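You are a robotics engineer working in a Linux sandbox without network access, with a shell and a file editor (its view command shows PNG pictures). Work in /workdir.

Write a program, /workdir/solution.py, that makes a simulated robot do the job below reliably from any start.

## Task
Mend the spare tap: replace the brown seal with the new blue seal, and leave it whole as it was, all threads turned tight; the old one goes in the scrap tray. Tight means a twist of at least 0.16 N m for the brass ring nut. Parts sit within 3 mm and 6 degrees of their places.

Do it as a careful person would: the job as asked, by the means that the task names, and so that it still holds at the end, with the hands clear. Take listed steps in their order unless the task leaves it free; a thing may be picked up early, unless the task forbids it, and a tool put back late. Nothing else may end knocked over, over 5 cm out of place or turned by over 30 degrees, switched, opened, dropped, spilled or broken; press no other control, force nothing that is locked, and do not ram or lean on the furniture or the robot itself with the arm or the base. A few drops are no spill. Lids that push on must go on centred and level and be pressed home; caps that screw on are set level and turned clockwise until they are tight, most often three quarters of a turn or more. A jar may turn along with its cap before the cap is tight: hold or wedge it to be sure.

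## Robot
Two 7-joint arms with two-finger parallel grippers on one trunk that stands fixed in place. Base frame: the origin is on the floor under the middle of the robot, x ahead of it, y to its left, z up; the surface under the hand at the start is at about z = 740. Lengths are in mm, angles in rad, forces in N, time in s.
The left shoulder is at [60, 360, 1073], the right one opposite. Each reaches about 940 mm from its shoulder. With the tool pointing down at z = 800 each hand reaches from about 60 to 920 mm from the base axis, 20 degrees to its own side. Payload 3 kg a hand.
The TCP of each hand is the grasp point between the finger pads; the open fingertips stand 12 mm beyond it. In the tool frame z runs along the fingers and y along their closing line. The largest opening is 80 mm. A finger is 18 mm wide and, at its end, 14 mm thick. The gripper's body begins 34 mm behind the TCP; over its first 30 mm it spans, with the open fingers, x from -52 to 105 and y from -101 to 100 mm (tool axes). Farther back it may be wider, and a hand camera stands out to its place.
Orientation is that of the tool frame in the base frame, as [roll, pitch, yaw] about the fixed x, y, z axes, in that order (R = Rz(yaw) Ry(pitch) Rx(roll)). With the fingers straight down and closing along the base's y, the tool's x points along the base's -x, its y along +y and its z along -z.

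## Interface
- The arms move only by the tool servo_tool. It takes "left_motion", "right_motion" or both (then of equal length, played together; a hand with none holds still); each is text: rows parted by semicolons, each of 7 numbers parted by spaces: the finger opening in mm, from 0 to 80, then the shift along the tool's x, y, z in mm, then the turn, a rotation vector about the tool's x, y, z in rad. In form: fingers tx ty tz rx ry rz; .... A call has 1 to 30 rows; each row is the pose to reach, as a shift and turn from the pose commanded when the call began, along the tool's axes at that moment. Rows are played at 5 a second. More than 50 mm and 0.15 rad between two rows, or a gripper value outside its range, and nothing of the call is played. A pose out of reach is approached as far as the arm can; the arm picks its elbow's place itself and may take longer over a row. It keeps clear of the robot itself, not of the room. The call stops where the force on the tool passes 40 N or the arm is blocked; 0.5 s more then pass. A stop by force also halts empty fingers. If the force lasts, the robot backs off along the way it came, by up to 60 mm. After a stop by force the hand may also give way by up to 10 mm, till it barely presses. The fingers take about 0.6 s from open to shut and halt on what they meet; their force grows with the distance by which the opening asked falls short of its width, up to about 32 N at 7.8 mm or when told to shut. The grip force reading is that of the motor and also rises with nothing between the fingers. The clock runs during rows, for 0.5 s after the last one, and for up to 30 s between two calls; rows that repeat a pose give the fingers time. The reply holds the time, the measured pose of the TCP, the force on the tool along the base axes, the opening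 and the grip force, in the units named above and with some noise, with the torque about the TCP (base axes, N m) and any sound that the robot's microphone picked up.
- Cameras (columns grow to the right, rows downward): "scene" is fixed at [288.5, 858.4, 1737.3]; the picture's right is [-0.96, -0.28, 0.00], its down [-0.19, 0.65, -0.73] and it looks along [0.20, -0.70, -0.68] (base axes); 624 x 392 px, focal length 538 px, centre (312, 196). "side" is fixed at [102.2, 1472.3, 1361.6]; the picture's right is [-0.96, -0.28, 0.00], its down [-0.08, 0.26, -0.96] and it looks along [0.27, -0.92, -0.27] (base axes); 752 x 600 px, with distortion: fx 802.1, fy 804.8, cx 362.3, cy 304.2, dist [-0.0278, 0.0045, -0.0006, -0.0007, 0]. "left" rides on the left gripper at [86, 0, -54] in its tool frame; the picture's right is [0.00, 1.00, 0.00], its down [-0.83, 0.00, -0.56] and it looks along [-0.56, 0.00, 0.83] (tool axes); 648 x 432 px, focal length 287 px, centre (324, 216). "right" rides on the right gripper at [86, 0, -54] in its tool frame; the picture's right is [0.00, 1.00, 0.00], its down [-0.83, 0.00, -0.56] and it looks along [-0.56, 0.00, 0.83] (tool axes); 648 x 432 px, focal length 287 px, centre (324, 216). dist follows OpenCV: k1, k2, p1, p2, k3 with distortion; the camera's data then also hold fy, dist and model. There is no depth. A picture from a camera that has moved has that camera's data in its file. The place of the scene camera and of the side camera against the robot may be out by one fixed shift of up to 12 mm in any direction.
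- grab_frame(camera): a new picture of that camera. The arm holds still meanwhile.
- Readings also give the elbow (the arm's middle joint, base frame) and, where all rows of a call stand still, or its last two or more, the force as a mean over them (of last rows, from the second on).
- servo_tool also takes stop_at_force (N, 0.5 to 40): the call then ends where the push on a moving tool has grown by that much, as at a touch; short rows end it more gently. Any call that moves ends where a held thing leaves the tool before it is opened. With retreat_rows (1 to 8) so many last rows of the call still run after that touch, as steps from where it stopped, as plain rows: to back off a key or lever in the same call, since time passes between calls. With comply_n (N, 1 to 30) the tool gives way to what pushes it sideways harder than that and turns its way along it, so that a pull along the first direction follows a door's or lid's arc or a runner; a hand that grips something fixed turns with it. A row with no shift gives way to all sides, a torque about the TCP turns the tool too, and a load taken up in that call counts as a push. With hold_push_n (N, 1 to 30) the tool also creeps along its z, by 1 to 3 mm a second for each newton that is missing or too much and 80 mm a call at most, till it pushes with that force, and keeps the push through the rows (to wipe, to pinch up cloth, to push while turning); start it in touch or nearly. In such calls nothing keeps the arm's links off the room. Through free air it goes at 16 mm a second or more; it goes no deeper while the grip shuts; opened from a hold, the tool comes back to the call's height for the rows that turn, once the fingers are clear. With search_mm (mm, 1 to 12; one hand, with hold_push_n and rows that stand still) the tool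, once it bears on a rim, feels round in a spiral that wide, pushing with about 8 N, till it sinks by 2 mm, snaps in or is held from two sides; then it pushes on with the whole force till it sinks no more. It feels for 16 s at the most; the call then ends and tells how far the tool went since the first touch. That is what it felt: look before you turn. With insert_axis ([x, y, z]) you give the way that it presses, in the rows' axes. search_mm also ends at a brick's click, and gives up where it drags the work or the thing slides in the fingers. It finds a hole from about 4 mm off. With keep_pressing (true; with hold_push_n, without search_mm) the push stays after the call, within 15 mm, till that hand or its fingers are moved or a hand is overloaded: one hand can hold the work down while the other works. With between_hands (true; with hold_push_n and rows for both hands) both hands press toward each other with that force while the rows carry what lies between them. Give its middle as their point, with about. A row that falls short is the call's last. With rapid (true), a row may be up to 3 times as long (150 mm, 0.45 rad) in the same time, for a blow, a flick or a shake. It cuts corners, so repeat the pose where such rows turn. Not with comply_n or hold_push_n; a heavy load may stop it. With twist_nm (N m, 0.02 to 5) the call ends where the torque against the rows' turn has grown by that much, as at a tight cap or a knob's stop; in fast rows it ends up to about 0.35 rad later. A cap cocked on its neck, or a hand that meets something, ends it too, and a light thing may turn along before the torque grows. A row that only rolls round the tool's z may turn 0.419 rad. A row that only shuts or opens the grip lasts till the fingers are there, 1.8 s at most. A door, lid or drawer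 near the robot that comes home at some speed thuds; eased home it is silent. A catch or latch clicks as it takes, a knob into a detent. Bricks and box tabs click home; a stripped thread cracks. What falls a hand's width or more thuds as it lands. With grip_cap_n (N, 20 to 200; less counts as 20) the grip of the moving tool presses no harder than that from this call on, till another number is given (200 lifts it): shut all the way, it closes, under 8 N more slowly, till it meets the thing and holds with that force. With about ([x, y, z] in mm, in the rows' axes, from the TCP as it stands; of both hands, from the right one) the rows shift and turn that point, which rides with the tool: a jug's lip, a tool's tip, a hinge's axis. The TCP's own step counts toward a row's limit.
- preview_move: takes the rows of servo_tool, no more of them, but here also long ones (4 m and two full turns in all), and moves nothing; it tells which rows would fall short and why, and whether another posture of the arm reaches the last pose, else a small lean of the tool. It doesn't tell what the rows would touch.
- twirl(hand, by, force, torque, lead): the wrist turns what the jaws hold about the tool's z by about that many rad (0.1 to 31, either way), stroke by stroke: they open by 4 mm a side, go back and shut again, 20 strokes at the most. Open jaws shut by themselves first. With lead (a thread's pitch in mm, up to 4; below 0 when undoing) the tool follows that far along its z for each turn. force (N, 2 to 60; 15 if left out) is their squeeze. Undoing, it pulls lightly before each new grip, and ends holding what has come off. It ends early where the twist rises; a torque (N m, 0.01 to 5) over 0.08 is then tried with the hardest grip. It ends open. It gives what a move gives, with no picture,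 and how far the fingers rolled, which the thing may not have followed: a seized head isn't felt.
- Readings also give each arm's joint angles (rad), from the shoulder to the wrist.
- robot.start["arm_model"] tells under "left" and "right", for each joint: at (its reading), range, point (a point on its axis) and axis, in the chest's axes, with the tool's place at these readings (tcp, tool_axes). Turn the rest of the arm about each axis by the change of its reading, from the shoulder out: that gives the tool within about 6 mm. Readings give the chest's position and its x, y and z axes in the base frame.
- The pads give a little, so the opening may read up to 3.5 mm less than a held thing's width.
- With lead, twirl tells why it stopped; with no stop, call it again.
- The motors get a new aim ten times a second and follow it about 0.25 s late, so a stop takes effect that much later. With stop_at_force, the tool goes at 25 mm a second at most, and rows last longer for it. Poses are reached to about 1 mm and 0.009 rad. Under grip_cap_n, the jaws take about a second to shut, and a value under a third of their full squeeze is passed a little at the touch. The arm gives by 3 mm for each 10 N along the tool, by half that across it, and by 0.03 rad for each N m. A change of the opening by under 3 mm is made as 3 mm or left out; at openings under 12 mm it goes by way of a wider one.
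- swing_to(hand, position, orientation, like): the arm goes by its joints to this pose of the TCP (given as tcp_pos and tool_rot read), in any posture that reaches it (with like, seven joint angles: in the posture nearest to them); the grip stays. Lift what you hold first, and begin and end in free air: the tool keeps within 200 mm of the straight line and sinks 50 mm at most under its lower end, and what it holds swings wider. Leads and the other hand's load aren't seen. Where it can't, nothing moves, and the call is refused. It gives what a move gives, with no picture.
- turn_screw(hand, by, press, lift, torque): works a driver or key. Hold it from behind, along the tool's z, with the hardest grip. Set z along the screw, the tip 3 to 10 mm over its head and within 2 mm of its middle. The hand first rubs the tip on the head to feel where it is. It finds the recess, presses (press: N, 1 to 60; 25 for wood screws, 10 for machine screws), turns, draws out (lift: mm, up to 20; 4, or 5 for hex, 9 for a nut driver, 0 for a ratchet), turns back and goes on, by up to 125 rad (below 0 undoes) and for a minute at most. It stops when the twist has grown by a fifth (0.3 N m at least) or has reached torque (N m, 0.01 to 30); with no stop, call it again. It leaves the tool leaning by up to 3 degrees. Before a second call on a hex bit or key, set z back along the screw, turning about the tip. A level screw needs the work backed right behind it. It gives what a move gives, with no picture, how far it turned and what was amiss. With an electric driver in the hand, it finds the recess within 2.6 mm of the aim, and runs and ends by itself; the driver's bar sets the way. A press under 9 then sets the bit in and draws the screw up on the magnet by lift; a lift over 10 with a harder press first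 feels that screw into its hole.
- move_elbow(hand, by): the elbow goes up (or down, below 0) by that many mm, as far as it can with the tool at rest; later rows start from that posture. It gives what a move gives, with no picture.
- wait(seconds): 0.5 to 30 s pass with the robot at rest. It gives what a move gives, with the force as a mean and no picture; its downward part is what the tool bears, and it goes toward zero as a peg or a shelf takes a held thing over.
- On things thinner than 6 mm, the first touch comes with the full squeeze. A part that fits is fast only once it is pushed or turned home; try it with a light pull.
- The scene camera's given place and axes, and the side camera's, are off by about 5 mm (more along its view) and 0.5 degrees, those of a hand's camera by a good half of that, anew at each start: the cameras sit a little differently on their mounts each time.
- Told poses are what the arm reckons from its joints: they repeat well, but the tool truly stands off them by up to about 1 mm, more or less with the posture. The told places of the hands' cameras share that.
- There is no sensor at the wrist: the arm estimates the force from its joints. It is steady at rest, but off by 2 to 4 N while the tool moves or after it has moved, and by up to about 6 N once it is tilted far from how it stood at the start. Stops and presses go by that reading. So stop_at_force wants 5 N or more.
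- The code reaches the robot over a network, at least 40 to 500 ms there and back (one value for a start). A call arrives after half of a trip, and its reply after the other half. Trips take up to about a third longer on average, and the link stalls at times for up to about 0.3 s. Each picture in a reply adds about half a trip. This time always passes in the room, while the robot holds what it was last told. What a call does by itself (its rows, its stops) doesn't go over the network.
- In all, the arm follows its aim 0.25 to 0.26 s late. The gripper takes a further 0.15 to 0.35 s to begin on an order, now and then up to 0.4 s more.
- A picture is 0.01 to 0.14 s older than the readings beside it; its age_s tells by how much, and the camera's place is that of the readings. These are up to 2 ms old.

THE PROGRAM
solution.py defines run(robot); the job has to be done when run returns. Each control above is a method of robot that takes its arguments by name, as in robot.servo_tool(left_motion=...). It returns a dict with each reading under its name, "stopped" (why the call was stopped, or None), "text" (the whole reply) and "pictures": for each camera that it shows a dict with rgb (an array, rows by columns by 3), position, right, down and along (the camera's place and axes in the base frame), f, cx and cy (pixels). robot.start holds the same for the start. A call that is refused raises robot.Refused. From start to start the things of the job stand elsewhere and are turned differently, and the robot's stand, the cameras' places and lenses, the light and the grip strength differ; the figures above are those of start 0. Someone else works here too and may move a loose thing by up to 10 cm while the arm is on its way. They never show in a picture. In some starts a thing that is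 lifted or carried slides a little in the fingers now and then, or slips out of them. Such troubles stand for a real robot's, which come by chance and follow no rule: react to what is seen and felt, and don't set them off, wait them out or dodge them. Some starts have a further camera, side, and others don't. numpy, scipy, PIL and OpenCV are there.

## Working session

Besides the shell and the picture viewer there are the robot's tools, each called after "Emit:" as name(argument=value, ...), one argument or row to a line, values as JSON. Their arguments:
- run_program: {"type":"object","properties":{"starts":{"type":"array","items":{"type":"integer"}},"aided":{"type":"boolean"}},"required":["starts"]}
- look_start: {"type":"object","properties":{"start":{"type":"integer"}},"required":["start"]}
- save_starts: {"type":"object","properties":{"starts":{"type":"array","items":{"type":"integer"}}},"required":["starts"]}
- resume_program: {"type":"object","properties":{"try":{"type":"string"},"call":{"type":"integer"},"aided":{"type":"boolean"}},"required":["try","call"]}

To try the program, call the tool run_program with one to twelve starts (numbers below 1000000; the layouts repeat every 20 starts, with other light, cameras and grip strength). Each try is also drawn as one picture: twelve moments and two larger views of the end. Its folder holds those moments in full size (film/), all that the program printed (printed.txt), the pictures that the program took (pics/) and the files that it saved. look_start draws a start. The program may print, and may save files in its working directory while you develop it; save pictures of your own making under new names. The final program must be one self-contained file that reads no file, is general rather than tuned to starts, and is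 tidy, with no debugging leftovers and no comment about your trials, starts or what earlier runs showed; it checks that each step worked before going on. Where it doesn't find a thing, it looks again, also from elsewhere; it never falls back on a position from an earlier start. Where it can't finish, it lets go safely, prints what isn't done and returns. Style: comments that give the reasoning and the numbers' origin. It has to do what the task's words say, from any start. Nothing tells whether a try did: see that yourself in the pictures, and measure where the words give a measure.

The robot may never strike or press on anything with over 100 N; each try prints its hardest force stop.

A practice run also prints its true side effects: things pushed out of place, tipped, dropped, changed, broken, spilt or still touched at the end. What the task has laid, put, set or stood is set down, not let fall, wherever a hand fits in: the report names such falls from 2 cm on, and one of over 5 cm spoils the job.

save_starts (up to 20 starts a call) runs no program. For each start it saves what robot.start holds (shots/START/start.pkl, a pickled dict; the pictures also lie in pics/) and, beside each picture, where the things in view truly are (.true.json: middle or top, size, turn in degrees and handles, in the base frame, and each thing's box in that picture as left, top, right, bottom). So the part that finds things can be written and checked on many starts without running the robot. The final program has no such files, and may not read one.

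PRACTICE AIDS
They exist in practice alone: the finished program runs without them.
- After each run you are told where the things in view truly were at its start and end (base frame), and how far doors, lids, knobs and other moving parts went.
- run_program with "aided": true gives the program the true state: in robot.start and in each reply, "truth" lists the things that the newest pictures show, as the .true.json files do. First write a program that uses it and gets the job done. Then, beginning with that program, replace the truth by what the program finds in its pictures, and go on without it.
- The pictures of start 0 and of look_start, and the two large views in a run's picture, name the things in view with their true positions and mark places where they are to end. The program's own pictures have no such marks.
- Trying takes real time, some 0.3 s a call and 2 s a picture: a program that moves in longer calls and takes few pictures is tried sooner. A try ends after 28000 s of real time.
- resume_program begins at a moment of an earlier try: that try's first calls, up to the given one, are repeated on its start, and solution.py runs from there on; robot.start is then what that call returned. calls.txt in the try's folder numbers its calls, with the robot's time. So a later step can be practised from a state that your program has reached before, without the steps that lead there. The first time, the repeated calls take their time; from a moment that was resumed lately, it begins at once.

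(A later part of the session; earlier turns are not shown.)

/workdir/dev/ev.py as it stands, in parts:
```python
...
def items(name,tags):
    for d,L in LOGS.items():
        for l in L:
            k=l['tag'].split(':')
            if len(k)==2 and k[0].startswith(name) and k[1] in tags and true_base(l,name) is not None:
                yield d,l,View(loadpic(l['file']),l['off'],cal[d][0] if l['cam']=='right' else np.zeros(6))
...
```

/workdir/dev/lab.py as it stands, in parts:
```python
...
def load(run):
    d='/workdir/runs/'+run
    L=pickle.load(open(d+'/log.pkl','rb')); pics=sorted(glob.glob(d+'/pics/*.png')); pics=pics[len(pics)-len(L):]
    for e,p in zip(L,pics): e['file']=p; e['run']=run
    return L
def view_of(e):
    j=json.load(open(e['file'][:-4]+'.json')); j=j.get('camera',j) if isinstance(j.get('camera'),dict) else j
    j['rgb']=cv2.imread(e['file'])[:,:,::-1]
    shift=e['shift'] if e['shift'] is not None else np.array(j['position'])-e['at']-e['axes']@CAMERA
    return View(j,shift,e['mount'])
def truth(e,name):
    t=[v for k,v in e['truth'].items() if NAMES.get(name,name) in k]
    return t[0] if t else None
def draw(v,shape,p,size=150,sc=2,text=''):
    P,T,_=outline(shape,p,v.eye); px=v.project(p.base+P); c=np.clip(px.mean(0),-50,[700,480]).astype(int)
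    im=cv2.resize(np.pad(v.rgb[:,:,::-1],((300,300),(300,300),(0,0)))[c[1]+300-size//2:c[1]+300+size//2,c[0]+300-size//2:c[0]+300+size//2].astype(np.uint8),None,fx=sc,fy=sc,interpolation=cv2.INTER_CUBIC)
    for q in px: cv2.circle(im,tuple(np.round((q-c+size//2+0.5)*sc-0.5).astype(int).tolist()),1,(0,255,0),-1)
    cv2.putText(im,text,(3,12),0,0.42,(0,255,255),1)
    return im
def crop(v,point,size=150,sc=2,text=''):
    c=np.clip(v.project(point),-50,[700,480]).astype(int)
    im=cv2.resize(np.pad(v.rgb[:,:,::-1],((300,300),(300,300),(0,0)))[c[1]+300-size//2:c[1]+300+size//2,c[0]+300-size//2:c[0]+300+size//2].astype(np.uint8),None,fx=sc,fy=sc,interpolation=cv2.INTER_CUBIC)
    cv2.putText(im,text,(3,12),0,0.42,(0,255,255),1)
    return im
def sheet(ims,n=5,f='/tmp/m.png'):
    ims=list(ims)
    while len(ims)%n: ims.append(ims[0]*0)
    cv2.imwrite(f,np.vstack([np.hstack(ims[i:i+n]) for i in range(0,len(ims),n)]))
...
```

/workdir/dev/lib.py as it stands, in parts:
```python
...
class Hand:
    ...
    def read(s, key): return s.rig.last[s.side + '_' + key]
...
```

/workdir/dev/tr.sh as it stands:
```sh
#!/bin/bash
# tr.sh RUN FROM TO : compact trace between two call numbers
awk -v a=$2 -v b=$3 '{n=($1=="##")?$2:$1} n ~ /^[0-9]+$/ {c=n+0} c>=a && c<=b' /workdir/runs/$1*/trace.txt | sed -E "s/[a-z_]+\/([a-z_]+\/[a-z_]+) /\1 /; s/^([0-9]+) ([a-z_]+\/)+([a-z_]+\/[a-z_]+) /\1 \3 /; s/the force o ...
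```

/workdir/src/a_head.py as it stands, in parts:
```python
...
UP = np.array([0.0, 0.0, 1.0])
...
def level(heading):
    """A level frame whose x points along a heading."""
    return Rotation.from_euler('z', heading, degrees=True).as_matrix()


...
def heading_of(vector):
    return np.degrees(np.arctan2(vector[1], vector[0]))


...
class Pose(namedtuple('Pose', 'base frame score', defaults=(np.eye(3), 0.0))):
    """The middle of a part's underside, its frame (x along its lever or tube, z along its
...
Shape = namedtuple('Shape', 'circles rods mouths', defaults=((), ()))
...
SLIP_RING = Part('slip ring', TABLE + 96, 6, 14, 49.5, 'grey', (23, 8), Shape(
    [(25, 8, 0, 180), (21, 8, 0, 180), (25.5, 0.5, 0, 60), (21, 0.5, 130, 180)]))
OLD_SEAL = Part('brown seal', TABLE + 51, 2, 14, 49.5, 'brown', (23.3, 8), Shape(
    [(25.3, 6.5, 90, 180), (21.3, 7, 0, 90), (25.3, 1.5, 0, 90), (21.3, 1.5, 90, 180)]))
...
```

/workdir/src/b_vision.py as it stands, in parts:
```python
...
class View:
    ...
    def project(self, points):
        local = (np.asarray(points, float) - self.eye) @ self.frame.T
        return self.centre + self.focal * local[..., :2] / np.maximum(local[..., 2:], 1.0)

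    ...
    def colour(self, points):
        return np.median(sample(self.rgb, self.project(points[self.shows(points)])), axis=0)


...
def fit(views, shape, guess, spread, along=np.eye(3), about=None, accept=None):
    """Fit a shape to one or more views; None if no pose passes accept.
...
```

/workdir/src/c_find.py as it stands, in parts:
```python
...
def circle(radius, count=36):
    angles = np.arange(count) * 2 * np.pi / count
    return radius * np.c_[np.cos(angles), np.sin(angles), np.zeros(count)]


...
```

```bash
cd /workdir; grep -n "Trying" runs/066_start3[24578]/trace.txt | head -30; echo; dev/tr.sh 066_start37 200 216 150; echo; dev/tr.sh 066_start38 203 220 150
```

```text
runs/066_start32/trace.txt:170:Trying to put the brown seal in the scrap tray: the brown seal slipped out of the fingers.
runs/066_start32/trace.txt:229:Trying to put the brown seal in the scrap tray: the fingers closed to 0, which is not the brown seal.
runs/066_start34/trace.txt:286:Trying to put on the dome: the dome slipped out of the fingers.
runs/066_start34/trace.txt:321:Trying to put on the handle: the handle is no longer where it was.
runs/066_start35/trace.txt:43:Trying to take off the handle: the handle slipped out of the fingers.
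runs/066_start35/trace.txt:193:Trying to put the brown seal in the scrap tray: the brown seal slipped out of the fingers.
runs/066_start35/trace.txt:258:Trying to put the brown seal in the scrap tray: the fingers closed to 0, which is not the brown seal.
runs/066_start35/trace.txt:480:Trying to put on the blue seal: the blue seal slipped out of the fingers.
runs/066_start35/trace.txt:506:Trying to put on the blue seal: the blue seal slipped out of the fingers.
runs/066_start37/trace.txt:232:Trying to put on the spout: the spout slipped out of the fingers.
runs/066_start37/trace.txt:257:Trying to put on the spout: the fingers closed to 0, which is not the spout.
runs/066_start37/trace.txt:277:Trying to put on the spout: the fingers closed to 0, which is not the spout.
runs/066_start37/trace.txt:298:Trying to put on the spout: the fingers closed to 0, which is not the spout.
runs/066_start37/trace.txt:318:Trying to put on the spout: the fingers closed to 0, which is not the spout.
runs/066_start37/trace.txt:338:Trying to put on the spout: the fingers closed to 0, which is not the spout.
runs/066_start37/trace.txt:357:Trying to put on the spout: the fingers closed to 0, which is not the spout.
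runs/066_start37/trace.txt:377:Trying to put on the spout: the fingers closed to 0, which is not the spout.
runs/066_start38/trace.txt:231:Trying to put on the spout: the fingers closed to 0, which is not the spout.

200 release/fingers r t396 [0.8 -6.7 806.4] [-90. 0. 59.9] F [0.4 0.6 2.5] gap 60.2 E353,-389,1215 
201 release/rise r t398 [0.5 -6.2 945. ] [-90. 0.4 60. ] F [0.6 1.9 1.9] gap 60.2 E299,-384,1293 
202 put_on_new_seal/travel r t400 [0.1 0.1 944.4] [-90.2 0.2 0.1] F [0.5 1.1 1.3] gap 60.2 E272,-279,1307 
203 inspect/view PIC right
## 203 put on the spout
204 hover/travel r t406 [12.1 -113. 944.6] [73.7 0. -0. ] F [0.1 3.2 1.1] gap 45.1 E280,-368,1314 
205 hover/travel r t410 [21.1 -200.7 945.3] [-159.9 0.1 0.3] F [1. 1.4 0.3] gap 45.1 E278,-448,1299 
206 lift_spout/view PIC right
207 lift_spout/travel r t412 [20.3 -201.7 815.7] [-160.1 0. 0. ] F [0.7 0.9 0.7] gap 45.1 E323,-456,1241 
208 grasp/feel r t414 [20.7 -202.2 792.3] [-160.1 0.1 0. ] F [0.6 0.2 0.6] gap 45.1 E331,-455,1228 {f8} 
209 grasp/fingers r t417 [20.6 -201.9 792.4] [-160. 0.1 0.1] F [-0.3 2.2 0.3] gap 18.6 E331,-456,1228 
210 fetch/lift_spout r t417 [22. -201.6 797.7] [-160. -0.1 -1.8] F [0.9 0. -1.3] gap 18.6 E332,-452,1229 
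211 fetch/lift_spout r t420 [22.1 -201.6 835.1] [-160. -0.1 -1.7] F [0.2 0.3 -1.9] gap 18.6 E318,-453,1248 
212 lift_spout/rise r t422 [21.6 -201.8 945.8] [-160. -0.1 -1.7] F [1.9 0.9 -0.5] gap 0.0 E283,-444,1297 r6 the held thing left the tool; the commande
213 rise/fingers r t423 [21.6 -201.7 945.6] [-159.9 -0.1 -1.7] F [1.9 0.9 -0.5] gap 0.0 E283,-444,1297 
Trying to put on the spout: the spout slipped out of the fingers.
214 let_go/fingers r t425 [21.6 -201.7 945.6] [-159.9 -0.1 -1.7] F [1.8 0.8 -0.5] gap 76.2 E283,-444,1297 
215 look_round/travel r t430 [43.1 -71.6 930.2] [70. -0.1 1.2] F [-1.1 1.4 -0.8] gap 76.2 E310,-342,1281 
216 look_round/travel r t434 [32. -164. 919.3] [-18.4 0. 3.3] F [1.6 0.2 -0.2] gap 76.2 E293,-343,1300 

203 release/rise r t376 [1.1 -8.6 944.3] [-90.1 -0. 59.9] F [2.8 2.2 0.6] gap 60.1 E326,-380,1260 
204 put_on_new_seal/travel r t378 [0.5 0.6 945.1] [-90. 0.3 0.2] F [-1.2 1.3 -0.3] gap 60.1 E303,-264,1269 
205 inspect/view PIC right
## 205 put on the spout
206 hover/travel r t384 [12.1 -113. 944.8] [73.7 -0. 0. ] F [-0.4 0.7 0. ] gap 45.1 E313,-361,1279 
207 hover/travel r t387 [20.6 -200.8 944.6] [-159.7 0.1 -0.2] F [0.4 1.4 -1.1] gap 45.1 E314,-440,1262 
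208 lift_spout/view PIC right
209 lift_spout/travel r t389 [20.2 -201.6 845.7] [-160. 0.1 -0.2] F [0.8 -1.3 -0.2] gap 45.1 E337,-444,1222 
210 grasp/feel r t391 [20.3 -201.4 820.3] [-160. 0.1 -0.2] F [-1.9 1.2 0.1] gap 45.1 E345,-443,1209 {f8} 
211 grasp/fingers r t393 [20.6 -201.2 821.6] [-160. 0.1 -0.2] F [-1.9 2.4 2.8] gap 0.0 E345,-442,1209 
212 grasp/fingers r t394 [20. -201.6 820.5] [-160. 0.1 -0.1] F [-0.4 1.8 0.4] gap 44.3 E345,-444,1209 
Trying to put on the spout: the fingers closed to 0, which is not the spout.
213 let_go/rise r t396 [19.4 -201.6 945. ] [-160. 0.1 -0.1] F [-0.3 0.4 -2.2] gap 44.3 E312,-438,1264 
214 look_round/travel r t402 [43. -72.4 928.9] [69.8 -0. 2. ] F [0. 0.1 -1.3] gap 78.3 E341,-328,1234 
215 look_round/travel r t405 [33.5 -163.5 920. ] [-19.1 0.1 2.9] F [-1.3 1.4 -1.1] gap 78.3 E327,-344,1261 
216 look_round/view PIC right
217 look_round/travel r t409 [57. -232.4 921.3] [66. -0. 1.6] F [-1.2 0.3 -1.1] gap 78.3 E336,-390,1245 
218 look_round/view PIC right
 @218 spout at [82. -181. 758.] err [2.7 -0.9 -2.2] lean 3/4 head -161/-161 score 0.68
219 hover/rise r t421 [56.6 -231.8 944.5] [65.9 -0. 1.6] F [-1.5 -0.8 -0.8] gap 45.2 E331,-389,1253 
220 hover/travel r t426 [20.8 -202. 944.3] [-161.1 -0.2 -0.1] F [0.1 1. -0.7] gap 45.2 E313,-438,1262 
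```

```bash
cd /workdir && dev/tr.sh 066_start32 150 216 150; grep -n "put on the handle" runs/066_start35/trace.txt; tail -42 runs/066_start35/trace.txt | head -30 | cut -c1-190
```

```text
150 lift_old_seal/feel l t306 [-2.1 11.9 870.1] [104.9 0. 60.1] F [-1.7 -1.2 2.3] gap 49.5 E320,246,1233 {f5} r6 TOUCH 
151 lift_old_seal/fingers l t308 [-3.2 11.8 870.1] [104.9 0. 60.1] F [-1.3 -1.6 1.9] gap 60.5 E320,246,1235 
152 lift_old_seal/travel l t308 [-1.9 8.6 863.4] [104.9 0. 60.1] F [-1.1 -0.7 2.4] gap 60.5 E323,245,1229 
153 grasp/feel l t310 [-2.1 8.6 849. ] [104.9 0. 60.1] F [-1.9 -1.4 0.9] gap 60.5 E326,243,1220 {f8} 
154 grasp/fingers l t312 [-2.3 8.3 849. ] [104.8 0. 60.1] F [-1.7 -2.3 0.7] gap 49.9 E326,243,1220 
155 scrap_old_seal/lift_old_seal l t313 [-1.6 8. 862.8] [104.9 0. 60. ] F [-3.1 1.9 -1.6] gap 49.7 E322,243,1227 
156 lift_old_seal/rise l t315 [-1.4 5.1 939.2] [105.1 0.1 60. ] F [-0.2 0.6 -0.2] gap 4.8 E299,251,1267 r5 the held thing left the tool; the commanded
157 rise/fingers l t316 [-1.3 5.1 938.9] [105. 0. 60.1] F [-0.3 0.6 -0.1] gap 0.0 E299,251,1267 
Trying to put the brown seal in the scrap tray: the brown seal slipped out of the fingers.
158 let_go/fingers l t318 [-1.2 5.2 938.9] [105. 0. 60.1] F [-0.2 0.5 -0.2] gap 75.9 E299,251,1267 
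159 let_go/rise l t319 [-1.2 5.1 944.7] [105. 0. 60.1] F [0.4 0.4 0.4] gap 75.9 E297,251,1269 
160 clear_away/travel r t320 [-129.6 -279.8 979.5] [30.1 -0.1 0. ] F [1.7 1.1 -0.4] gap 44.6 E132,-358,1391 
161 look_down/travel l t322 [29. 212.8 990.1] [104.8 0. 22. ] F [1.1 -1.6 -0.2] gap 75.9 E255,281,1321 
162 look_down/view PIC left
163 clear_away/travel l t326 [-205.3 480.9 1079.9] [-0. -0.1 20. ] F [1. -2.4 -0.1] gap 75.9 E86,372,1397 
164 look_round/travel r t329 [-7.5 0.4 943.8] [-2.1 -0.3 3.2] F [0.9 -0.3 -0.3] gap 77.7 E295,-327,1296 
165 look_round/view PIC right
166 look_round/travel r t334 [2.1 -6.2 944.4] [107.6 -0.1 3.4] F [-0.1 1.1 -0.5] gap 77.7 E311,-361,1282 
167 look_round/view PIC right
168 look_round/rise r t342 [1.6 -6.2 945. ] [107.4 -0. 3.4] F [0.4 1.4 -1. ] gap 77.7 E310,-361,1283 
169 look_round/travel r t346 [-7.2 0.6 943.7] [-2.4 -0.2 2.9] F [0. 0. -1.2] gap 77.7 E294,-324,1297 
170 look_round/view PIC right
171 look_round/travel r t351 [1.8 -6.7 944. ] [107.7 0.2 3.4] F [2. 1.2 -1.9] gap 77.7 E312,-363,1281 
172 look_round/view PIC right
 @172 brown seal at [-0. -3. 848.] err [1.3 1.4 -1.7] lean 44/44 head -90/-81 score 0.60
173 hover/rise r t359 [1.9 -6.3 945. ] [107.6 0.2 3.4] F [2.2 0.8 -2. ] gap 69.7 E312,-362,1281 
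174 hover/travel r t360 [-1.1 -6.1 944.6] [90.6 -0. -0.1] F [0.7 0.3 -1.9] gap 69.7 E307,-364,1285 
175 draw_off/travel r t361 [-1.6 -5.5 871.6] [90.7 -0.1 0. ] F [0.2 1.5 -0.8] gap 69.7 E328,-361,1257 
176 grasp/feel r t363 [-0.5 -6.4 851.3] [90.7 -0.1 0. ] F [0.5 0.5 -1. ] gap 69.7 E336,-359,1248 {f8} 
177 grasp/fingers r t366 [-0.6 -6.5 851.3] [90.7 -0.1 0. ] F [0.7 0.6 -1.1] gap 49.9 E336,-359,1248 
178 draw_off/rise r t368 [-0.9 -6. 944.4] [90.8 -0.1 -0.1] F [0.2 -0.1 -1.3] gap 23.0 E307,-364,1285 
179 look_down/travel r t372 [-249.9 94.9 989.4] [0.3 -0.3 21.8] F [0.1 0.3 -2.8] gap 23.0 E192,-308,1367 
180 look_down/view PIC right
181 put_aside/travel r t374 [-249.8 59.6 944.3] [70.3 -0.4 -0.2] F [1.4 1.9 0.7] gap 23.0 E134,-308,1386 
182 put_aside/travel r t376 [-251.6 57. 829.1] [70.3 0.1 -0. ] F [1.1 -0.7 -1.7] gap 22.5 E237,-311,1343 
183 put_aside/feel r t381 [-250.5 57.3 775.4] [70.3 0.1 -0. ] F [0. 0.9 0.4] gap 22.5 E273,-295,1311 {f6} r20 TOUCH 
184 put_aside/feel r t382 [-250.5 57.5 775.1] [70.3 0.1 -0. ] F [-0.3 -0.5 0. ] gap 22.5 E273,-295,1311 {f6} r2 TOUCH 
185 put_aside/fingers r t384 [-251.5 56.6 774.9] [70.3 0.1 -0. ] F [-0.4 -0.6 -0.5] gap 78.4 E273,-295,1311 
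186 put_aside/rise r t386 [-250.7 56.6 944.7] [70.3 0.1 -0. ] F [0.6 1.1 -1.3] gap 78.4 E132,-308,1387 
187 swing/rise r t388 [-251.4 57. 1005.5] [70.3 0.1 -0. ] F [0.5 0.8 -1.3] gap 78.4 E82,-301,1394 
188 overview/swing r t390 [-136.3 60.3 1083.6] [0.1 -0.1 26.2] F [-0.6 0.5 -2. ] gap 78.4 E234,-280,1338 {'position': [549.4974020111218, -40.40910704
189 swing/travel r t391 [-136.1 60.1 1084.6] [-0.2 -0. 25.7] F [0.1 0.5 -0.7] gap 78.4 E233,-281,1339 
190 overview/view PIC right
191 look_down/travel r t395 [-249.2 69.1 989.4] [121.1 -0.2 22.2] F [0.1 2.1 0.1] gap 78.4 E122,-295,1387 
192 look_down/view PIC right
193 look_round/travel r t402 [-296.4 47.5 919. ] [15. 0.1 3.2] F [0.8 1.1 0. ] gap 78.4 E116,-306,1390 
194 look_round/view PIC right
195 look_round/travel r t407 [-217.3 18.3 918.6] [125.2 -0.5 3.1] F [0.3 0.8 -1.9] gap 78.4 E153,-307,1381 
196 look_round/view PIC right
197 swing/rise r t420 [-217.8 18.2 1004.2] [125.1 -0.4 3.2] F [0.4 1. -0.6] gap 78.4 E101,-319,1394 
198 overview/swing r t423 [-136.3 -280.3 1084.2] [0. 0.2 25.7] F [-0.9 0.3 -1.4] gap 78.4 E174,-364,1379 {'position': [549.4974020111218, -380.4091070
199 swing/travel r t424 [-136.3 -280.1 1082.9] [-0.2 -0.3 26.1] F [-0.6 0.2 -2.1] gap 78.4 E175,-365,1378 
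200 overview/view PIC right
201 look_down/travel r t428 [-246.6 59.7 988.7] [120.1 0.7 22.1] F [2.6 0.8 -0.3] gap 78.4 E123,-298,1386 
202 look_down/view PIC right
203 look_round/travel r t436 [-296.7 50.4 919.4] [15.5 -0. 3.1] F [-0.4 0.3 -0.1] gap 78.4 E116,-305,1390 
204 look_round/view PIC right
205 look_round/travel r t441 [-221.7 23.4 918.8] [125.8 0.2 3.3] F [0.3 1.9 -1.3] gap 78.4 E153,-306,1381 
206 look_round/view PIC right
 @206 brown seal at [-247. 65. 739.] err [4. -3.8 -1. ] lean 20/0 head 35/-99 score 0.48
207 clear_away/rise r t454 [-221.1 23.4 945.2] [125.6 0.2 3.3] F [0.1 3.6 -0.8] gap 78.4 E137,-309,1387 
208 clear_away/travel r t457 [-129.8 -280.4 980.1] [30. 0.2 0. ] F [0.9 -0.1 -0.2] gap 78.4 E133,-361,1391 
209 hover/travel l t460 [-244.7 64.2 946. ] [1.8 0.2 0.1] F [1. -0.7 -0.8] gap 69.9 E163,272,1370 
210 move_aside/travel l t462 [-245.1 64.3 783.4] [1.8 0. 0.2] F [-1. -1.1 1.1] gap 69.9 E239,216,1304 
211 grasp/feel l t465 [-245.4 64.3 754.1] [1.7 0.1 0.1] F [-0.8 0.3 0.2] gap 69.9 E251,203,1286 {f8} 
212 grasp/fingers l t467 [-245.4 64.3 754.2] [1.7 -0. 0.1] F [-0.8 0.2 0.2] gap 0.0 E251,204,1288 
213 grasp/fingers l t468 [-245.4 64.3 754.2] [1.7 -0. 0.1] F [-0.8 0.4 0.4] gap 69.9 E251,204,1288 
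Trying to put the brown seal in the scrap tray: the fingers closed to 0, which is not the brown seal.
214 let_go/rise l t471 [-245.5 64.8 945.2] [1.8 0. 0. ] F [0.6 -1.8 -2.7] gap 69.9 E162,272,1369 
215 clear_away/travel r t472 [-129.7 -280.5 979.8] [30.2 0.1 0. ] F [0.6 0.5 -1.8] gap 78.4 E133,-361,1391 
216 look_down/travel l t476 [29.2 212.2 990.4] [105. 0.2 22. ] F [0.1 0.2 -1.3] gap 69.9 E260,294,1322 
647:## 605 put on the handle
593 put_on/fetch/pick_up/grasp/feel r t1700 [-150.4 -245.   756.5] [-60.2  -0.1  -0.2] F [-0.4  0.9  1. ] Tz -0.11 gap 75.9 E276,-337,1316 {'stop_at_force': 8}  
594 put_on/fetch/pick_up/grasp/fingers r t1703 [-150.5 -245.   756.5] [-60.2  -0.1  -0.2] F [-0.3  0.9  1. ] Tz -0.11 gap 56.1 E276,-337,1316   
595 put_on/fetch/pick_up/rise r t1706 [-151.2 -244.6  945.7] [-60.2  -0.1  -0.2] F [-1.6  0.5 -0.6] Tz -0.03 gap 56.1 E134,-359,1391   
596 put_on/travel r t1711 [-32.9 -52.3 945. ] [101.2   0.1   0.2] F [-2.3 -0.7 -2.1] Tz 0.0 gap 56.1 E248,-312,1335   
597 put_on/travel r t1713 [ -0.6   0.7 945.4] [145.1   0.2   0. ] F [-0.8  0.7 -0.5] Tz -0.08 gap 56.1 E284,-303,1304   
598 put_on/thread_on/_cl/check_load/view PIC right
     load dome moved [0. 0. 0.] axis [ 0.2 -0.3] head 149.7 score 0.78 base z 928.9 ERR [-0.7 -0.  -0.1] true tilt 0 yaw 60.0
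599 put_on/thread_on/carry/travel r t1716 [ -0.5  -0.2 905.2] [145.6   0.2   0. ] F [-1.   1.   1.7] Tz 0.01 gap 56.1 E296,-298,1290   
600 put_on/thread_on/carry/travel r t1717 [  0.3  -0.4 905.2] [145.6  -0.3  -0.2] F [-0.3  1.6  1.2] Tz -0.03 gap 56.1 E295,-299,1291   
601 put_on/thread_on/lower/feel r t1721 [  0.3   0.2 861.4] [145.6  -0.2  -0.2] F [0.4 0.4 0.6] Tz -0.04 gap 56.1 E310,-296,1273 {'stop_at_force': 6} r18 the force on the tool changed by as 
602 put_on/press_home r t1725 [  0.6  -0.8 855.4] [145.4  -0.2   0.1] F [-1.4  0.8  2.2] Tz -0.08 gap 56.1 E312,-296,1271 {'stop_at_force': 26} r14 the force on the tool changed by as much a
603 put_on/release/fingers r t1727 [  0.9   0.4 855.3] [145.4   0.   -0.3] F [-1.1 -0.6  1.6] Tz -0.08 gap 76.2 E313,-295,1268   
604 put_on/release/rise r t1729 [  0.6  -0.5 944.4] [145.3  -0.1  -0.4] F [-0.8  1.3  0.3] Tz -0.08 gap 76.2 E284,-304,1302   
605 put_on/inspect/view PIC right
## 605 put on the handle
606 put_on/fetch/pick_up/hover/travel r t1733 [-151.  -320.6  942.9] [90.1 -0.  -0.2] F [-2.9  1.7  2.2] Tz -0.1 gap 57.1 E138,-370,1390   
607 put_on/fetch/pick_up/travel r t1735 [-150.2 -319.5  808.8] [90.2 -0.  -0.1] F [-1.5  2.4 -0.1] Tz -0.06 gap 57.1 E237,-387,1345   
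608 put_on/fetch/pick_up/view PIC right
609 put_on/fetch/pick_up/travel r t1737 [-150.6 -319.4  782.4] [90.2  0.1 -0.1] F [-1.   0.2  1. ] Tz 0.05 gap 57.1 E257,-390,1332   
610 put_on/fetch/pick_up/grasp/feel r t1740 [-149.9 -319.5  758.8] [90.2 -0.  -0.1] F [-1.   1.9  1.5] Tz 0.01 gap 57.1 E273,-393,1317 {'stop_at_force': 8}  
611 put_on/fetch/pick_up/grasp/fingers r t1742 [-150.  -319.6  758.9] [90.2  0.1 -0.1] F [-1.7  1.4  0.1] Tz 0.04 gap 37.7 E274,-393,1317   
612 put_on/fetch/pick_up/rise r t1745 [-150.6 -320.6  944.5] [90.2  0.1 -0.1] F [-2.3  0.7  0. ] Tz -0.08 gap 37.7 E138,-369,1389   
613 put_on/travel r t1748 [  0.3  -0.2 945.8] [90.2 -0.   0. ] F [-3.   0.6  0.4] Tz -0.04 gap 37.7 E281,-298,1305   
614 put_on/thread_on/_cl/check_load/view PIC right
     load handle moved [0. 0. 0.] axis [0.1 0.1] head -89.5 score 0.67 base z 926.9 ERR [-0.3 -0.6  0.2] true tilt 0 yaw -90.0
615 put_on/thread_on/carry/travel r t1752 [  0.5   0.5 909.1] [89.7 -0.1 -0.1] F [-2.3  1.9  0.2] Tz -0.05 gap 37.7 E293,-295,1292   
616 put_on/thread_on/carry/travel r t1753 [ -0.6   0.6 907.1] [89.7  0.  -0.1] F [-2.4  1.8  0.9] Tz 0.02 gap 37.7 E293,-295,1292   
617 put_on/thread_on/lower/feel r t1756 [  0.4   1.  890.1] [89.7  0.  -0.1] F [-1.7 -0.5  0.5] Tz 0.03 gap 37.5 E298,-290,1286 {'stop_at_force': 6} r9 the force on the tool changed by as mu
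618 put_on/press_home r t1760 [  0.5   1.3 887. ] [89.7  0.  -0.4] F [-1.6  1.3  1. ] Tz -0.02 gap 37.7 E298,-291,1285 {'stop_at_force': 26} r14 the force on the tool changed by as much as w
619 put_on/release/fingers r t1762 [  0.5   1.3 887. ] [89.8  0.  -0.4] F [-1.2  1.9  1.2] Tz -0.02 gap 57.5 E298,-291,1285   
```

```bash
cd /workdir && dev/tr.sh 066_start35 619 640 190; grep -n "40 N\|passed" runs/066_start35/trace.txt | cut -c1-250; python - <<'EOF'
exec(open('/workdir/dev/lab.py').read())
L=load('066_start35')
for e in L[-6:]:
    t=truth(e,'handle'); s=truth(e,'spout'); print(e['n'],e['tag'],t and (t['centre'],t['yaw']), s and s['yaw'])
EOF
dev/tr.sh 066_start38 118 140 150
```

```text
619 release/fingers r t1762 [0.5 1.3 887. ] [89.8 0. -0.4] F [-1.2 1.9 1.2] gap 57.5 E298,-291,1285 
620 release/rise r t1764 [-0.3 0.5 944.2] [89.7 0.1 -0.4] F [-1.2 -0.4 0.2] gap 57.5 E280,-295,1305 
621 inspect/view PIC right
## 621 swing the spout back
622 hover/travel r t1769 [-94.8 65.3 945. ] [-34.6 0. 0. ] F [0.7 -0.4 1. ] gap 77.6 E219,-256,1339 
623 swing_spout_back/travel r t1771 [-94.7 65.3 887.8] [-34.3 -0. 0.1] F [-1.3 0.4 0.6] gap 77.6 E239,-244,1321 
624 grasp/feel r t1774 [-94.7 65.1 858.1] [-34.3 -0. 0.1] F [-2.3 0.4 0.9] gap 77.6 E250,-237,1308 {f8} 
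625 grasp/fingers r t1776 [-94.8 65. 858.2] [-34.3 -0.1 0.1] F [-2.1 0.1 0.4] gap 18.6 E250,-237,1308 
626 release/fingers r t1778 [-94.8 65. 858.2] [-34.3 -0.1 0.1] F [-2.5 0. 0.5] gap 44.7 E250,-237,1308 
627 release/rise r t1780 [-94.5 65.3 944.9] [-34.3 -0.1 0.1] F [-0.7 2.6 1. ] gap 44.7 E219,-257,1339 
## 627 let go
The tap is mended.
t=1780 calls=627
326:306 scrap_old_seal/fetch/move_aside/grasp/fingers l t784 [-248.   124.2  755.7] [-28.7   0.   -0.2] F [0.4 0.7 1.4] Tz -0.19 gap 23.1 E258,241,1304  r1 the force on the tool passed its limit at 40 N (the readings are fr 
591 put_on/fetch/pick_up/view ([535.0, -457.0, 758.0], -90.0) 145.0
598 put_on/thread_on/_cl/check_load/view ([535.0, -457.0, 758.0], -90.0) 145.0
605 put_on/inspect/view ([535.0, -457.0, 758.0], -90.0) 145.0
608 put_on/fetch/pick_up/view ([535.0, -457.0, 758.0], -90.0) 145.0
614 put_on/thread_on/_cl/check_load/view ([685.0, -138.0, 945.0], -90.0) 145.0
621 put_on/inspect/view ([681.0, -137.0, 887.0], -96.0) 145.0
118 release/rise r t235 [-149.5 -95.7 945.3] [90.3 0. -0.2] F [-0.9 0.2 -0.9] gap 69.9 E198,-345,1369 
## 118 take off the spout
119 hover/travel r t237 [-50.4 35.3 945.3] [145. 0.2 0.2] F [-0.9 2.1 -0.7] gap 44.9 E304,-319,1285 
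120 lift_spout/view PIC right
121 lift_spout/travel r t239 [-51.3 36. 864. ] [144.8 0.1 0.3] F [-1.4 1.2 0.7] gap 44.9 E328,-314,1254 
122 grasp/feel r t241 [-52.1 36.5 839.1] [144.8 0.1 0.3] F [1. 0.9 0.4] gap 44.9 E335,-311,1241 {f8} 
123 grasp/fingers r t243 [-52.3 36.6 839.1] [144.9 0.1 0.3] F [0.8 0.8 0.8] gap 18.7 E335,-311,1242 
124 fetch/lift_spout r t243 [-51.1 35.6 844.3] [144.8 -0.1 -1.5] F [-1.4 0.9 -4.1] gap 18.7 E336,-316,1241 
125 fetch/lift_spout r t246 [-51.8 35.7 904.3] [144.8 -0.2 -1.4] F [-0.4 0.1 -3.8] gap 18.7 E318,-320,1269 
126 lift_spout/rise r t248 [-51.5 35.5 945.2] [144.8 -0.2 -1.4] F [-0.6 -0.1 -2.7] gap 18.7 E306,-321,1284 
127 carry/travel r t250 [21.8 -201.7 947.9] [-160.5 0.2 -1.6] F [-0.8 1.7 -3.2] gap 18.7 E314,-418,1270 
128 check_load/view PIC right
 load spout moved [0.1 -0.6 0. ] axis [0.5 -0. ] head -160.4 score 0.69 base z 905.7 ERR [0.7 0.2 -2.2] true tilt 1 yaw -160.0
129 carry/travel r t253 [22.3 -201.5 834.3] [-160. 0.2 -2. ] F [-0.4 0.4 -2.1] gap 18.7 E344,-421,1220 
130 hang_spout/view PIC right
131 carry/travel r t254 [21.8 -201. 833.9] [-160. 0.2 -2.1] F [-1.2 0.1 -3.9] gap 18.7 E343,-421,1222 
132 lower/feel r t255 [21.6 -201.6 824. ] [-160. 0.2 -2.1] F [-0.2 0.7 -1.3] gap 18.7 E347,-421,1216 {f6} r5 TOUCH 
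133 lower/feel r t257 [21.6 -201.6 823.7] [-160. 0.2 -2.1] F [-0.8 0.3 -1.8] gap 18.7 E347,-421,1216 {f6} r2 TOUCH 
134 hang_spout/view PIC right
135 lower/feel r t258 [21.5 -201.5 823.8] [-160. 0.2 -2.1] F [-1.1 0.1 -2.7] gap 18.7 E347,-421,1216 {f6} r2 TOUCH 
136 release/fingers r t260 [21.6 -201.6 823.8] [-160. 0.2 -2.1] F [-1. -0.3 0.1] gap 44.7 E347,-421,1216 
137 release/rise r t262 [21.4 -201.9 944.9] [-159.9 0.2 -2. ] F [-1.7 1.7 0.1] gap 44.7 E315,-417,1267 
## 137 put the brown seal in the scrap tray
138 clear_away/travel r t267 [-123. -277.3 978.4] [37.3 0. -0.3] F [-0.8 2.3 -0.8] gap 44.7 E180,-375,1376 
139 clear_away/travel r t268 [-129.6 -280.5 979. ] [30.1 0.1 -0.3] F [0.5 1.7 -2. ] gap 44.7 E175,-374,1378 
140 look_down/travel l t272 [-20.8 211.1 989.4] [105. 0.1 22. ] F [-0.4 3.9 -2.8] gap 80.0 E261,294,1322 
```

```bash
cd /workdir && cat > dev/h3.py <<'EOF'
exec(open('/workdir/dev/lab.py').read())
ims=[]; data=[]
for run in ('066_start32','066_start35'):
    L=load(run)
    es=[e for e in L if 'look_on_bench' in e['tag'] and 'scrap' in e['tag'] and ('look_round' in e['tag'] or 'look_down' in e['tag']) or ('scrap' in e['tag'] and 'pick_up' in e['tag'])]
    for e in es:
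        t=truth(e,'brown seal')
        if not t: continue
        v=view_of(e); p=Pose(np.array(t['centre'],float)-4*UP)
        s=fit([v],OLD_SEAL.shape,p,(2,2,0,0,0,0))
        data.append((e,t))
        if len(ims)<21: ims.append(crop(v,p.base,80,3,'%d %.2f'%(e['n'],s.score)))
        print(run,e['n'],e['tag'].split('/')[-2],s.base-p.base,'%.2f'%s.score)
sheet(ims,7)
EOF
python dev/h3.py | head -40
```

```text
066_start32 192 look_down [ 0.8  0.6 -0. ] 0.62
066_start32 194 look_round [2.8 0.6 0. ] 0.55
066_start32 196 look_round [-0.3  2.3  0. ] 0.52
066_start32 202 look_down [0.5 0.8 0. ] 0.61
066_start32 204 look_round [2.7 0.5 0. ] 0.58
066_start32 206 look_round [-0.2  2.   0. ] 0.52
066_start32 224 look_down [1.4 1.1 0. ] 0.60
066_start32 226 look_round [2.7 1.8 0. ] 0.55
066_start32 228 look_round [ 1.   1.1 -0. ] 0.48
066_start32 234 look_down [1.1 1.3 0. ] 0.60
066_start32 236 look_round [2.6 1.8 0. ] 0.55
066_start32 238 look_round [-1.4  1.3  0. ] 0.51
066_start32 243 pick_up [ 1.9 -1.6  0. ] 0.41
066_start35 219 look_down [-0.   0.2 -0. ] 0.62
066_start35 221 look_round [1.4 1.7 0. ] 0.54
066_start35 223 look_round [-3.   0.3  0. ] 0.53
066_start35 229 look_down [ 0.3 -0.  -0. ] 0.59
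066_start35 231 look_round [1.  1.6 0. ] 0.52
066_start35 233 look_round [-3.1  0.2  0. ] 0.53
066_start35 251 look_down [-0.7  0.8  0. ] 0.58
066_start35 254 look_round [2.7 0.1 0. ] 0.49
066_start35 256 look_round [-0.4  2.7  0. ] 0.48
066_start35 262 look_down [-0.8  1.2  0. ] 0.51
066_start35 284 look_down [-1.4  1.3  0. ] 0.61
066_start35 287 look_round [1.8 0.2 0. ] 0.44
066_start35 289 look_round [-0.9  2.9  0. ] 0.56
066_start35 295 look_down [-1.2  1.2  0. ] 0.60
066_start35 298 look_round [1.6 0.1 0. ] 0.47
066_start35 300 look_round [-0.9  2.9  0. ] 0.55
066_start35 323 look_down [-1.   1.1  0. ] 0.54
066_start35 326 look_round [1.8 0.3 0. ] 0.47
066_start35 328 look_round [-1.1  2.9  0. ] 0.49
066_start35 334 look_down [-1.3  1.1  0. ] 0.56
066_start35 337 look_round [1.6 0.3 0. ] 0.46
066_start35 339 look_round [-0.9  2.7  0. ] 0.50
066_start35 361 look_down [-1.3  0.5  0. ] 0.54
066_start35 364 look_round [ 1.7 -0.2  0. ] 0.44
066_start35 366 look_round [-1.2  2.3  0. ] 0.49
066_start35 372 look_down [-1.1  0.7  0. ] 0.54
066_start35 375 look_round [ 1.6 -0.1  0. ] 0.45
```

View /tmp/m.png

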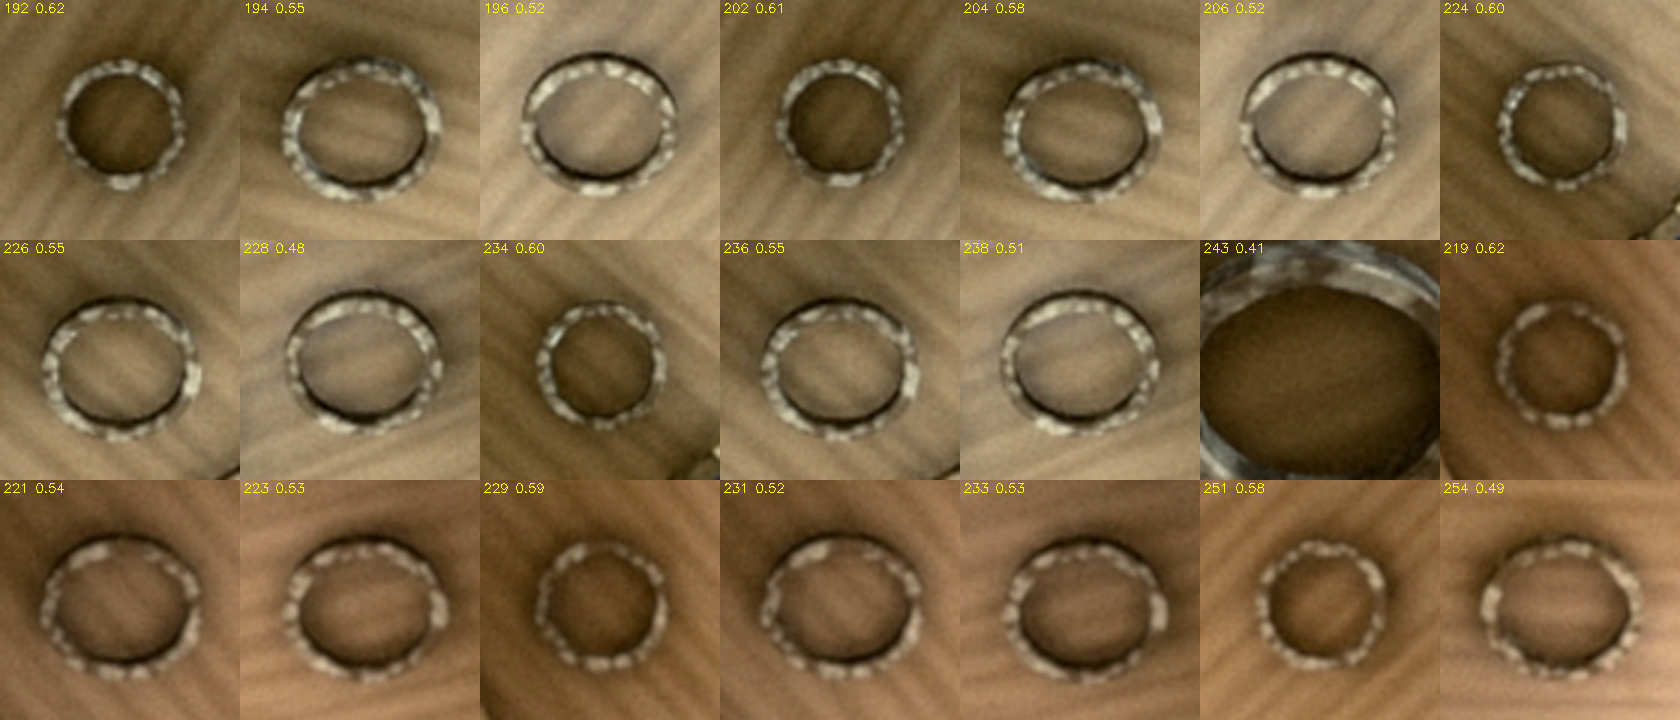

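```bash
cd /workdir && cat > dev/h4.py <<'EOF'
exec(open('/workdir/dev/lab.py').read())
shapes={'old':OLD_SEAL.shape,'slip':SLIP_RING.shape,
 'a':Shape([(25.3,8,0,180),(21,8,0,180),(25.5,1,0,75),(21,1,110,180)]),
 'b':Shape([(25,7.5,0,180),(21.3,7.5,0,180),(25.3,1.5,0,75),(21.3,1.5,110,180)]),
 'c':Shape([(25.3,7,0,180),(21,7,0,180),(25.3,1,0,75),(21,1,110,180)])}
for name in ('brown seal','blue seal'):
  res={k:[] for k in shapes}; cols=[]
  for run in ('066_start32','066_start35','066_start31','066_start33','066_start34','066_start36','066_start37','066_start38'):
    for e in load(run):
        t=truth(e,name)
        if not t or t['tilt']>3 or t['centre'][2]>760 or not any(k in e['tag'] for k in ('look_round','look_down','pick_up','scrap_old_seal/view')): continue
        v=view_of(e); p=Pose(np.array(t['centre'],float)-4*UP)
        px=v.project(p.base)
        if not (60<px[0]<590 and 50<px[1]<290) or np.linalg.norm(v.eye-p.base)>330 or e['cam']=='left' and name=='blue seal': continue
        A=level(heading_of(p.base-v.eye))
        for k,sh in shapes.items():
            s=fit([v],sh,p,(4,4,0,0,0,0)); res[k].append([*(A.T@(s.base-p.base))[:2],s.score,e['cam']=='left'])
        r,g,b=v.colour(p.base+circle(23.3)+8*UP); cols.append(b/(r+1))
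  print(name,len(cols),'b/r',np.round(np.percentile(cols,[0,10,50,90,100]),2).tolist())
  for k,r in res.items():
    r=np.array(r); q=r[r[:,3]==0]; print(' ',k,'mean',np.round(q.mean(0),2).tolist(),'sd',np.round(q.std(0),2).tolist(),'min',round(q[:,2].min(),2),'left',np.round(r[r[:,3]==1][:,2],2).tolist())
EOF
python dev/h4.py
```

```text
brown seal 42 b/r [0.06, 0.34, 0.64, 0.75, 0.78]
  old mean [-1.97, -0.16, 0.46, 0.0] sd [2.77, 2.42, 0.07, 0.0] min 0.34 left [0.41, 0.72, 0.38, 0.74, 0.71, 0.81, 0.71, 0.74, 0.51, 0.67]
  slip mean [-3.56, 0.53, 0.5, 0.0] sd [2.04, 2.0, 0.07, 0.0] min 0.38 left [0.4, 0.66, 0.48, 0.67, 0.67, 0.78, 0.66, 0.7, 0.69, 0.65]
  a mean [-3.49, 0.65, 0.48, 0.0] sd [1.88, 2.27, 0.08, 0.0] min 0.34 left [0.48, 0.69, 0.44, 0.69, 0.65, 0.79, 0.69, 0.73, 0.71, 0.68]
  b mean [-3.54, 0.49, 0.48, 0.0] sd [1.55, 2.24, 0.07, 0.0] min 0.35 left [0.41, 0.64, 0.41, 0.66, 0.66, 0.79, 0.64, 0.49, 0.69, 0.65]
  c mean [-3.08, 0.41, 0.49, 0.0] sd [1.98, 2.02, 0.08, 0.0] min 0.35 left [0.43, 0.69, 0.43, 0.71, 0.69, 0.81, 0.69, 0.73, 0.71, 0.68]
blue seal 69 b/r [2.03, 2.8, 3.89, 6.33, 9.4]
  old mean [0.56, -0.05, 0.82, 0.0] sd [0.75, 0.67, 0.06, 0.0] min 0.63 left []
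  slip mean [0.3, -0.3, 0.82, 0.0] sd [0.51, 0.64, 0.04, 0.0] min 0.69 left []
  a mean [0.11, -0.26, 0.83, 0.0] sd [0.52, 0.59, 0.03, 0.0] min 0.77 left []
  b mean [-0.2, -0.22, 0.81, 0.0] sd [0.64, 0.65, 0.04, 0.0] min 0.71 left []
  c mean [0.22, -0.18, 0.84, 0.0] sd [0.6, 0.59, 0.03, 0.0] min 0.78 left []
```

```bash
cd /workdir && cat > dev/h5.py <<'EOF'
exec(open('/workdir/dev/lab.py').read())
ims=[]
for run,ns in (('066_start32',(194,196,243)),('066_start35',(221,223,420))):
    L={e['n']:e for e in load(run)}
    for n in ns:
        e=L.get(n) or [x for x in L.values() if 'pick_up' in x['tag'] and 'scrap' in x['tag']][0]
        t=truth(e,'brown seal'); v=view_of(e); p=Pose(np.array(t['centre'],float)-4*UP); print(t)
        size=160 if 'pick_up' in e['tag'] else 80
        ims+= [crop(v,p.base+4*UP,size,400/size,str(n)),draw(v,Shape([(25.5,8,0,180),(25.5,0,0,90),(21,8,0,180)]),p,size,400/size)]
sheet(ims,4)
EOF
python dev/h5.py | cut -c1-200
```

```text
{'name': 'brown seal', 'centre': [436.0, -32.0, 744.0], 'size': [51.0, 51.0, 8.0], 'yaw': -99.0, 'tilt': 0, 'foot_top_z': [740.0, 748.0]}
{'name': 'brown seal', 'centre': [436.0, -32.0, 744.0], 'size': [51.0, 51.0, 8.0], 'yaw': -99.0, 'tilt': 0, 'foot_top_z': [740.0, 748.0]}
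{'name': 'brown seal', 'centre': [527.0, -5.0, 744.0], 'size': [51.0, 51.0, 8.0], 'yaw': -94.0, 'tilt': 0, 'foot_top_z': [740.0, 748.0]}
{'name': 'brown seal', 'centre': [434.0, 24.0, 744.0], 'size': [51.0, 51.0, 8.0], 'yaw': 33.0, 'tilt': 0, 'foot_top_z': [740.0, 748.0]}
{'name': 'brown seal', 'centre': [434.0, 24.0, 744.0], 'size': [51.0, 51.0, 8.0], 'yaw': 33.0, 'tilt': 0, 'foot_top_z': [740.0, 748.0]}
{'name': 'brown seal', 'centre': [438.0, 30.0, 744.0], 'size': [51.0, 51.0, 8.0], 'yaw': -11.0, 'tilt': 0, 'foot_top_z': [740.0, 748.0]}
```

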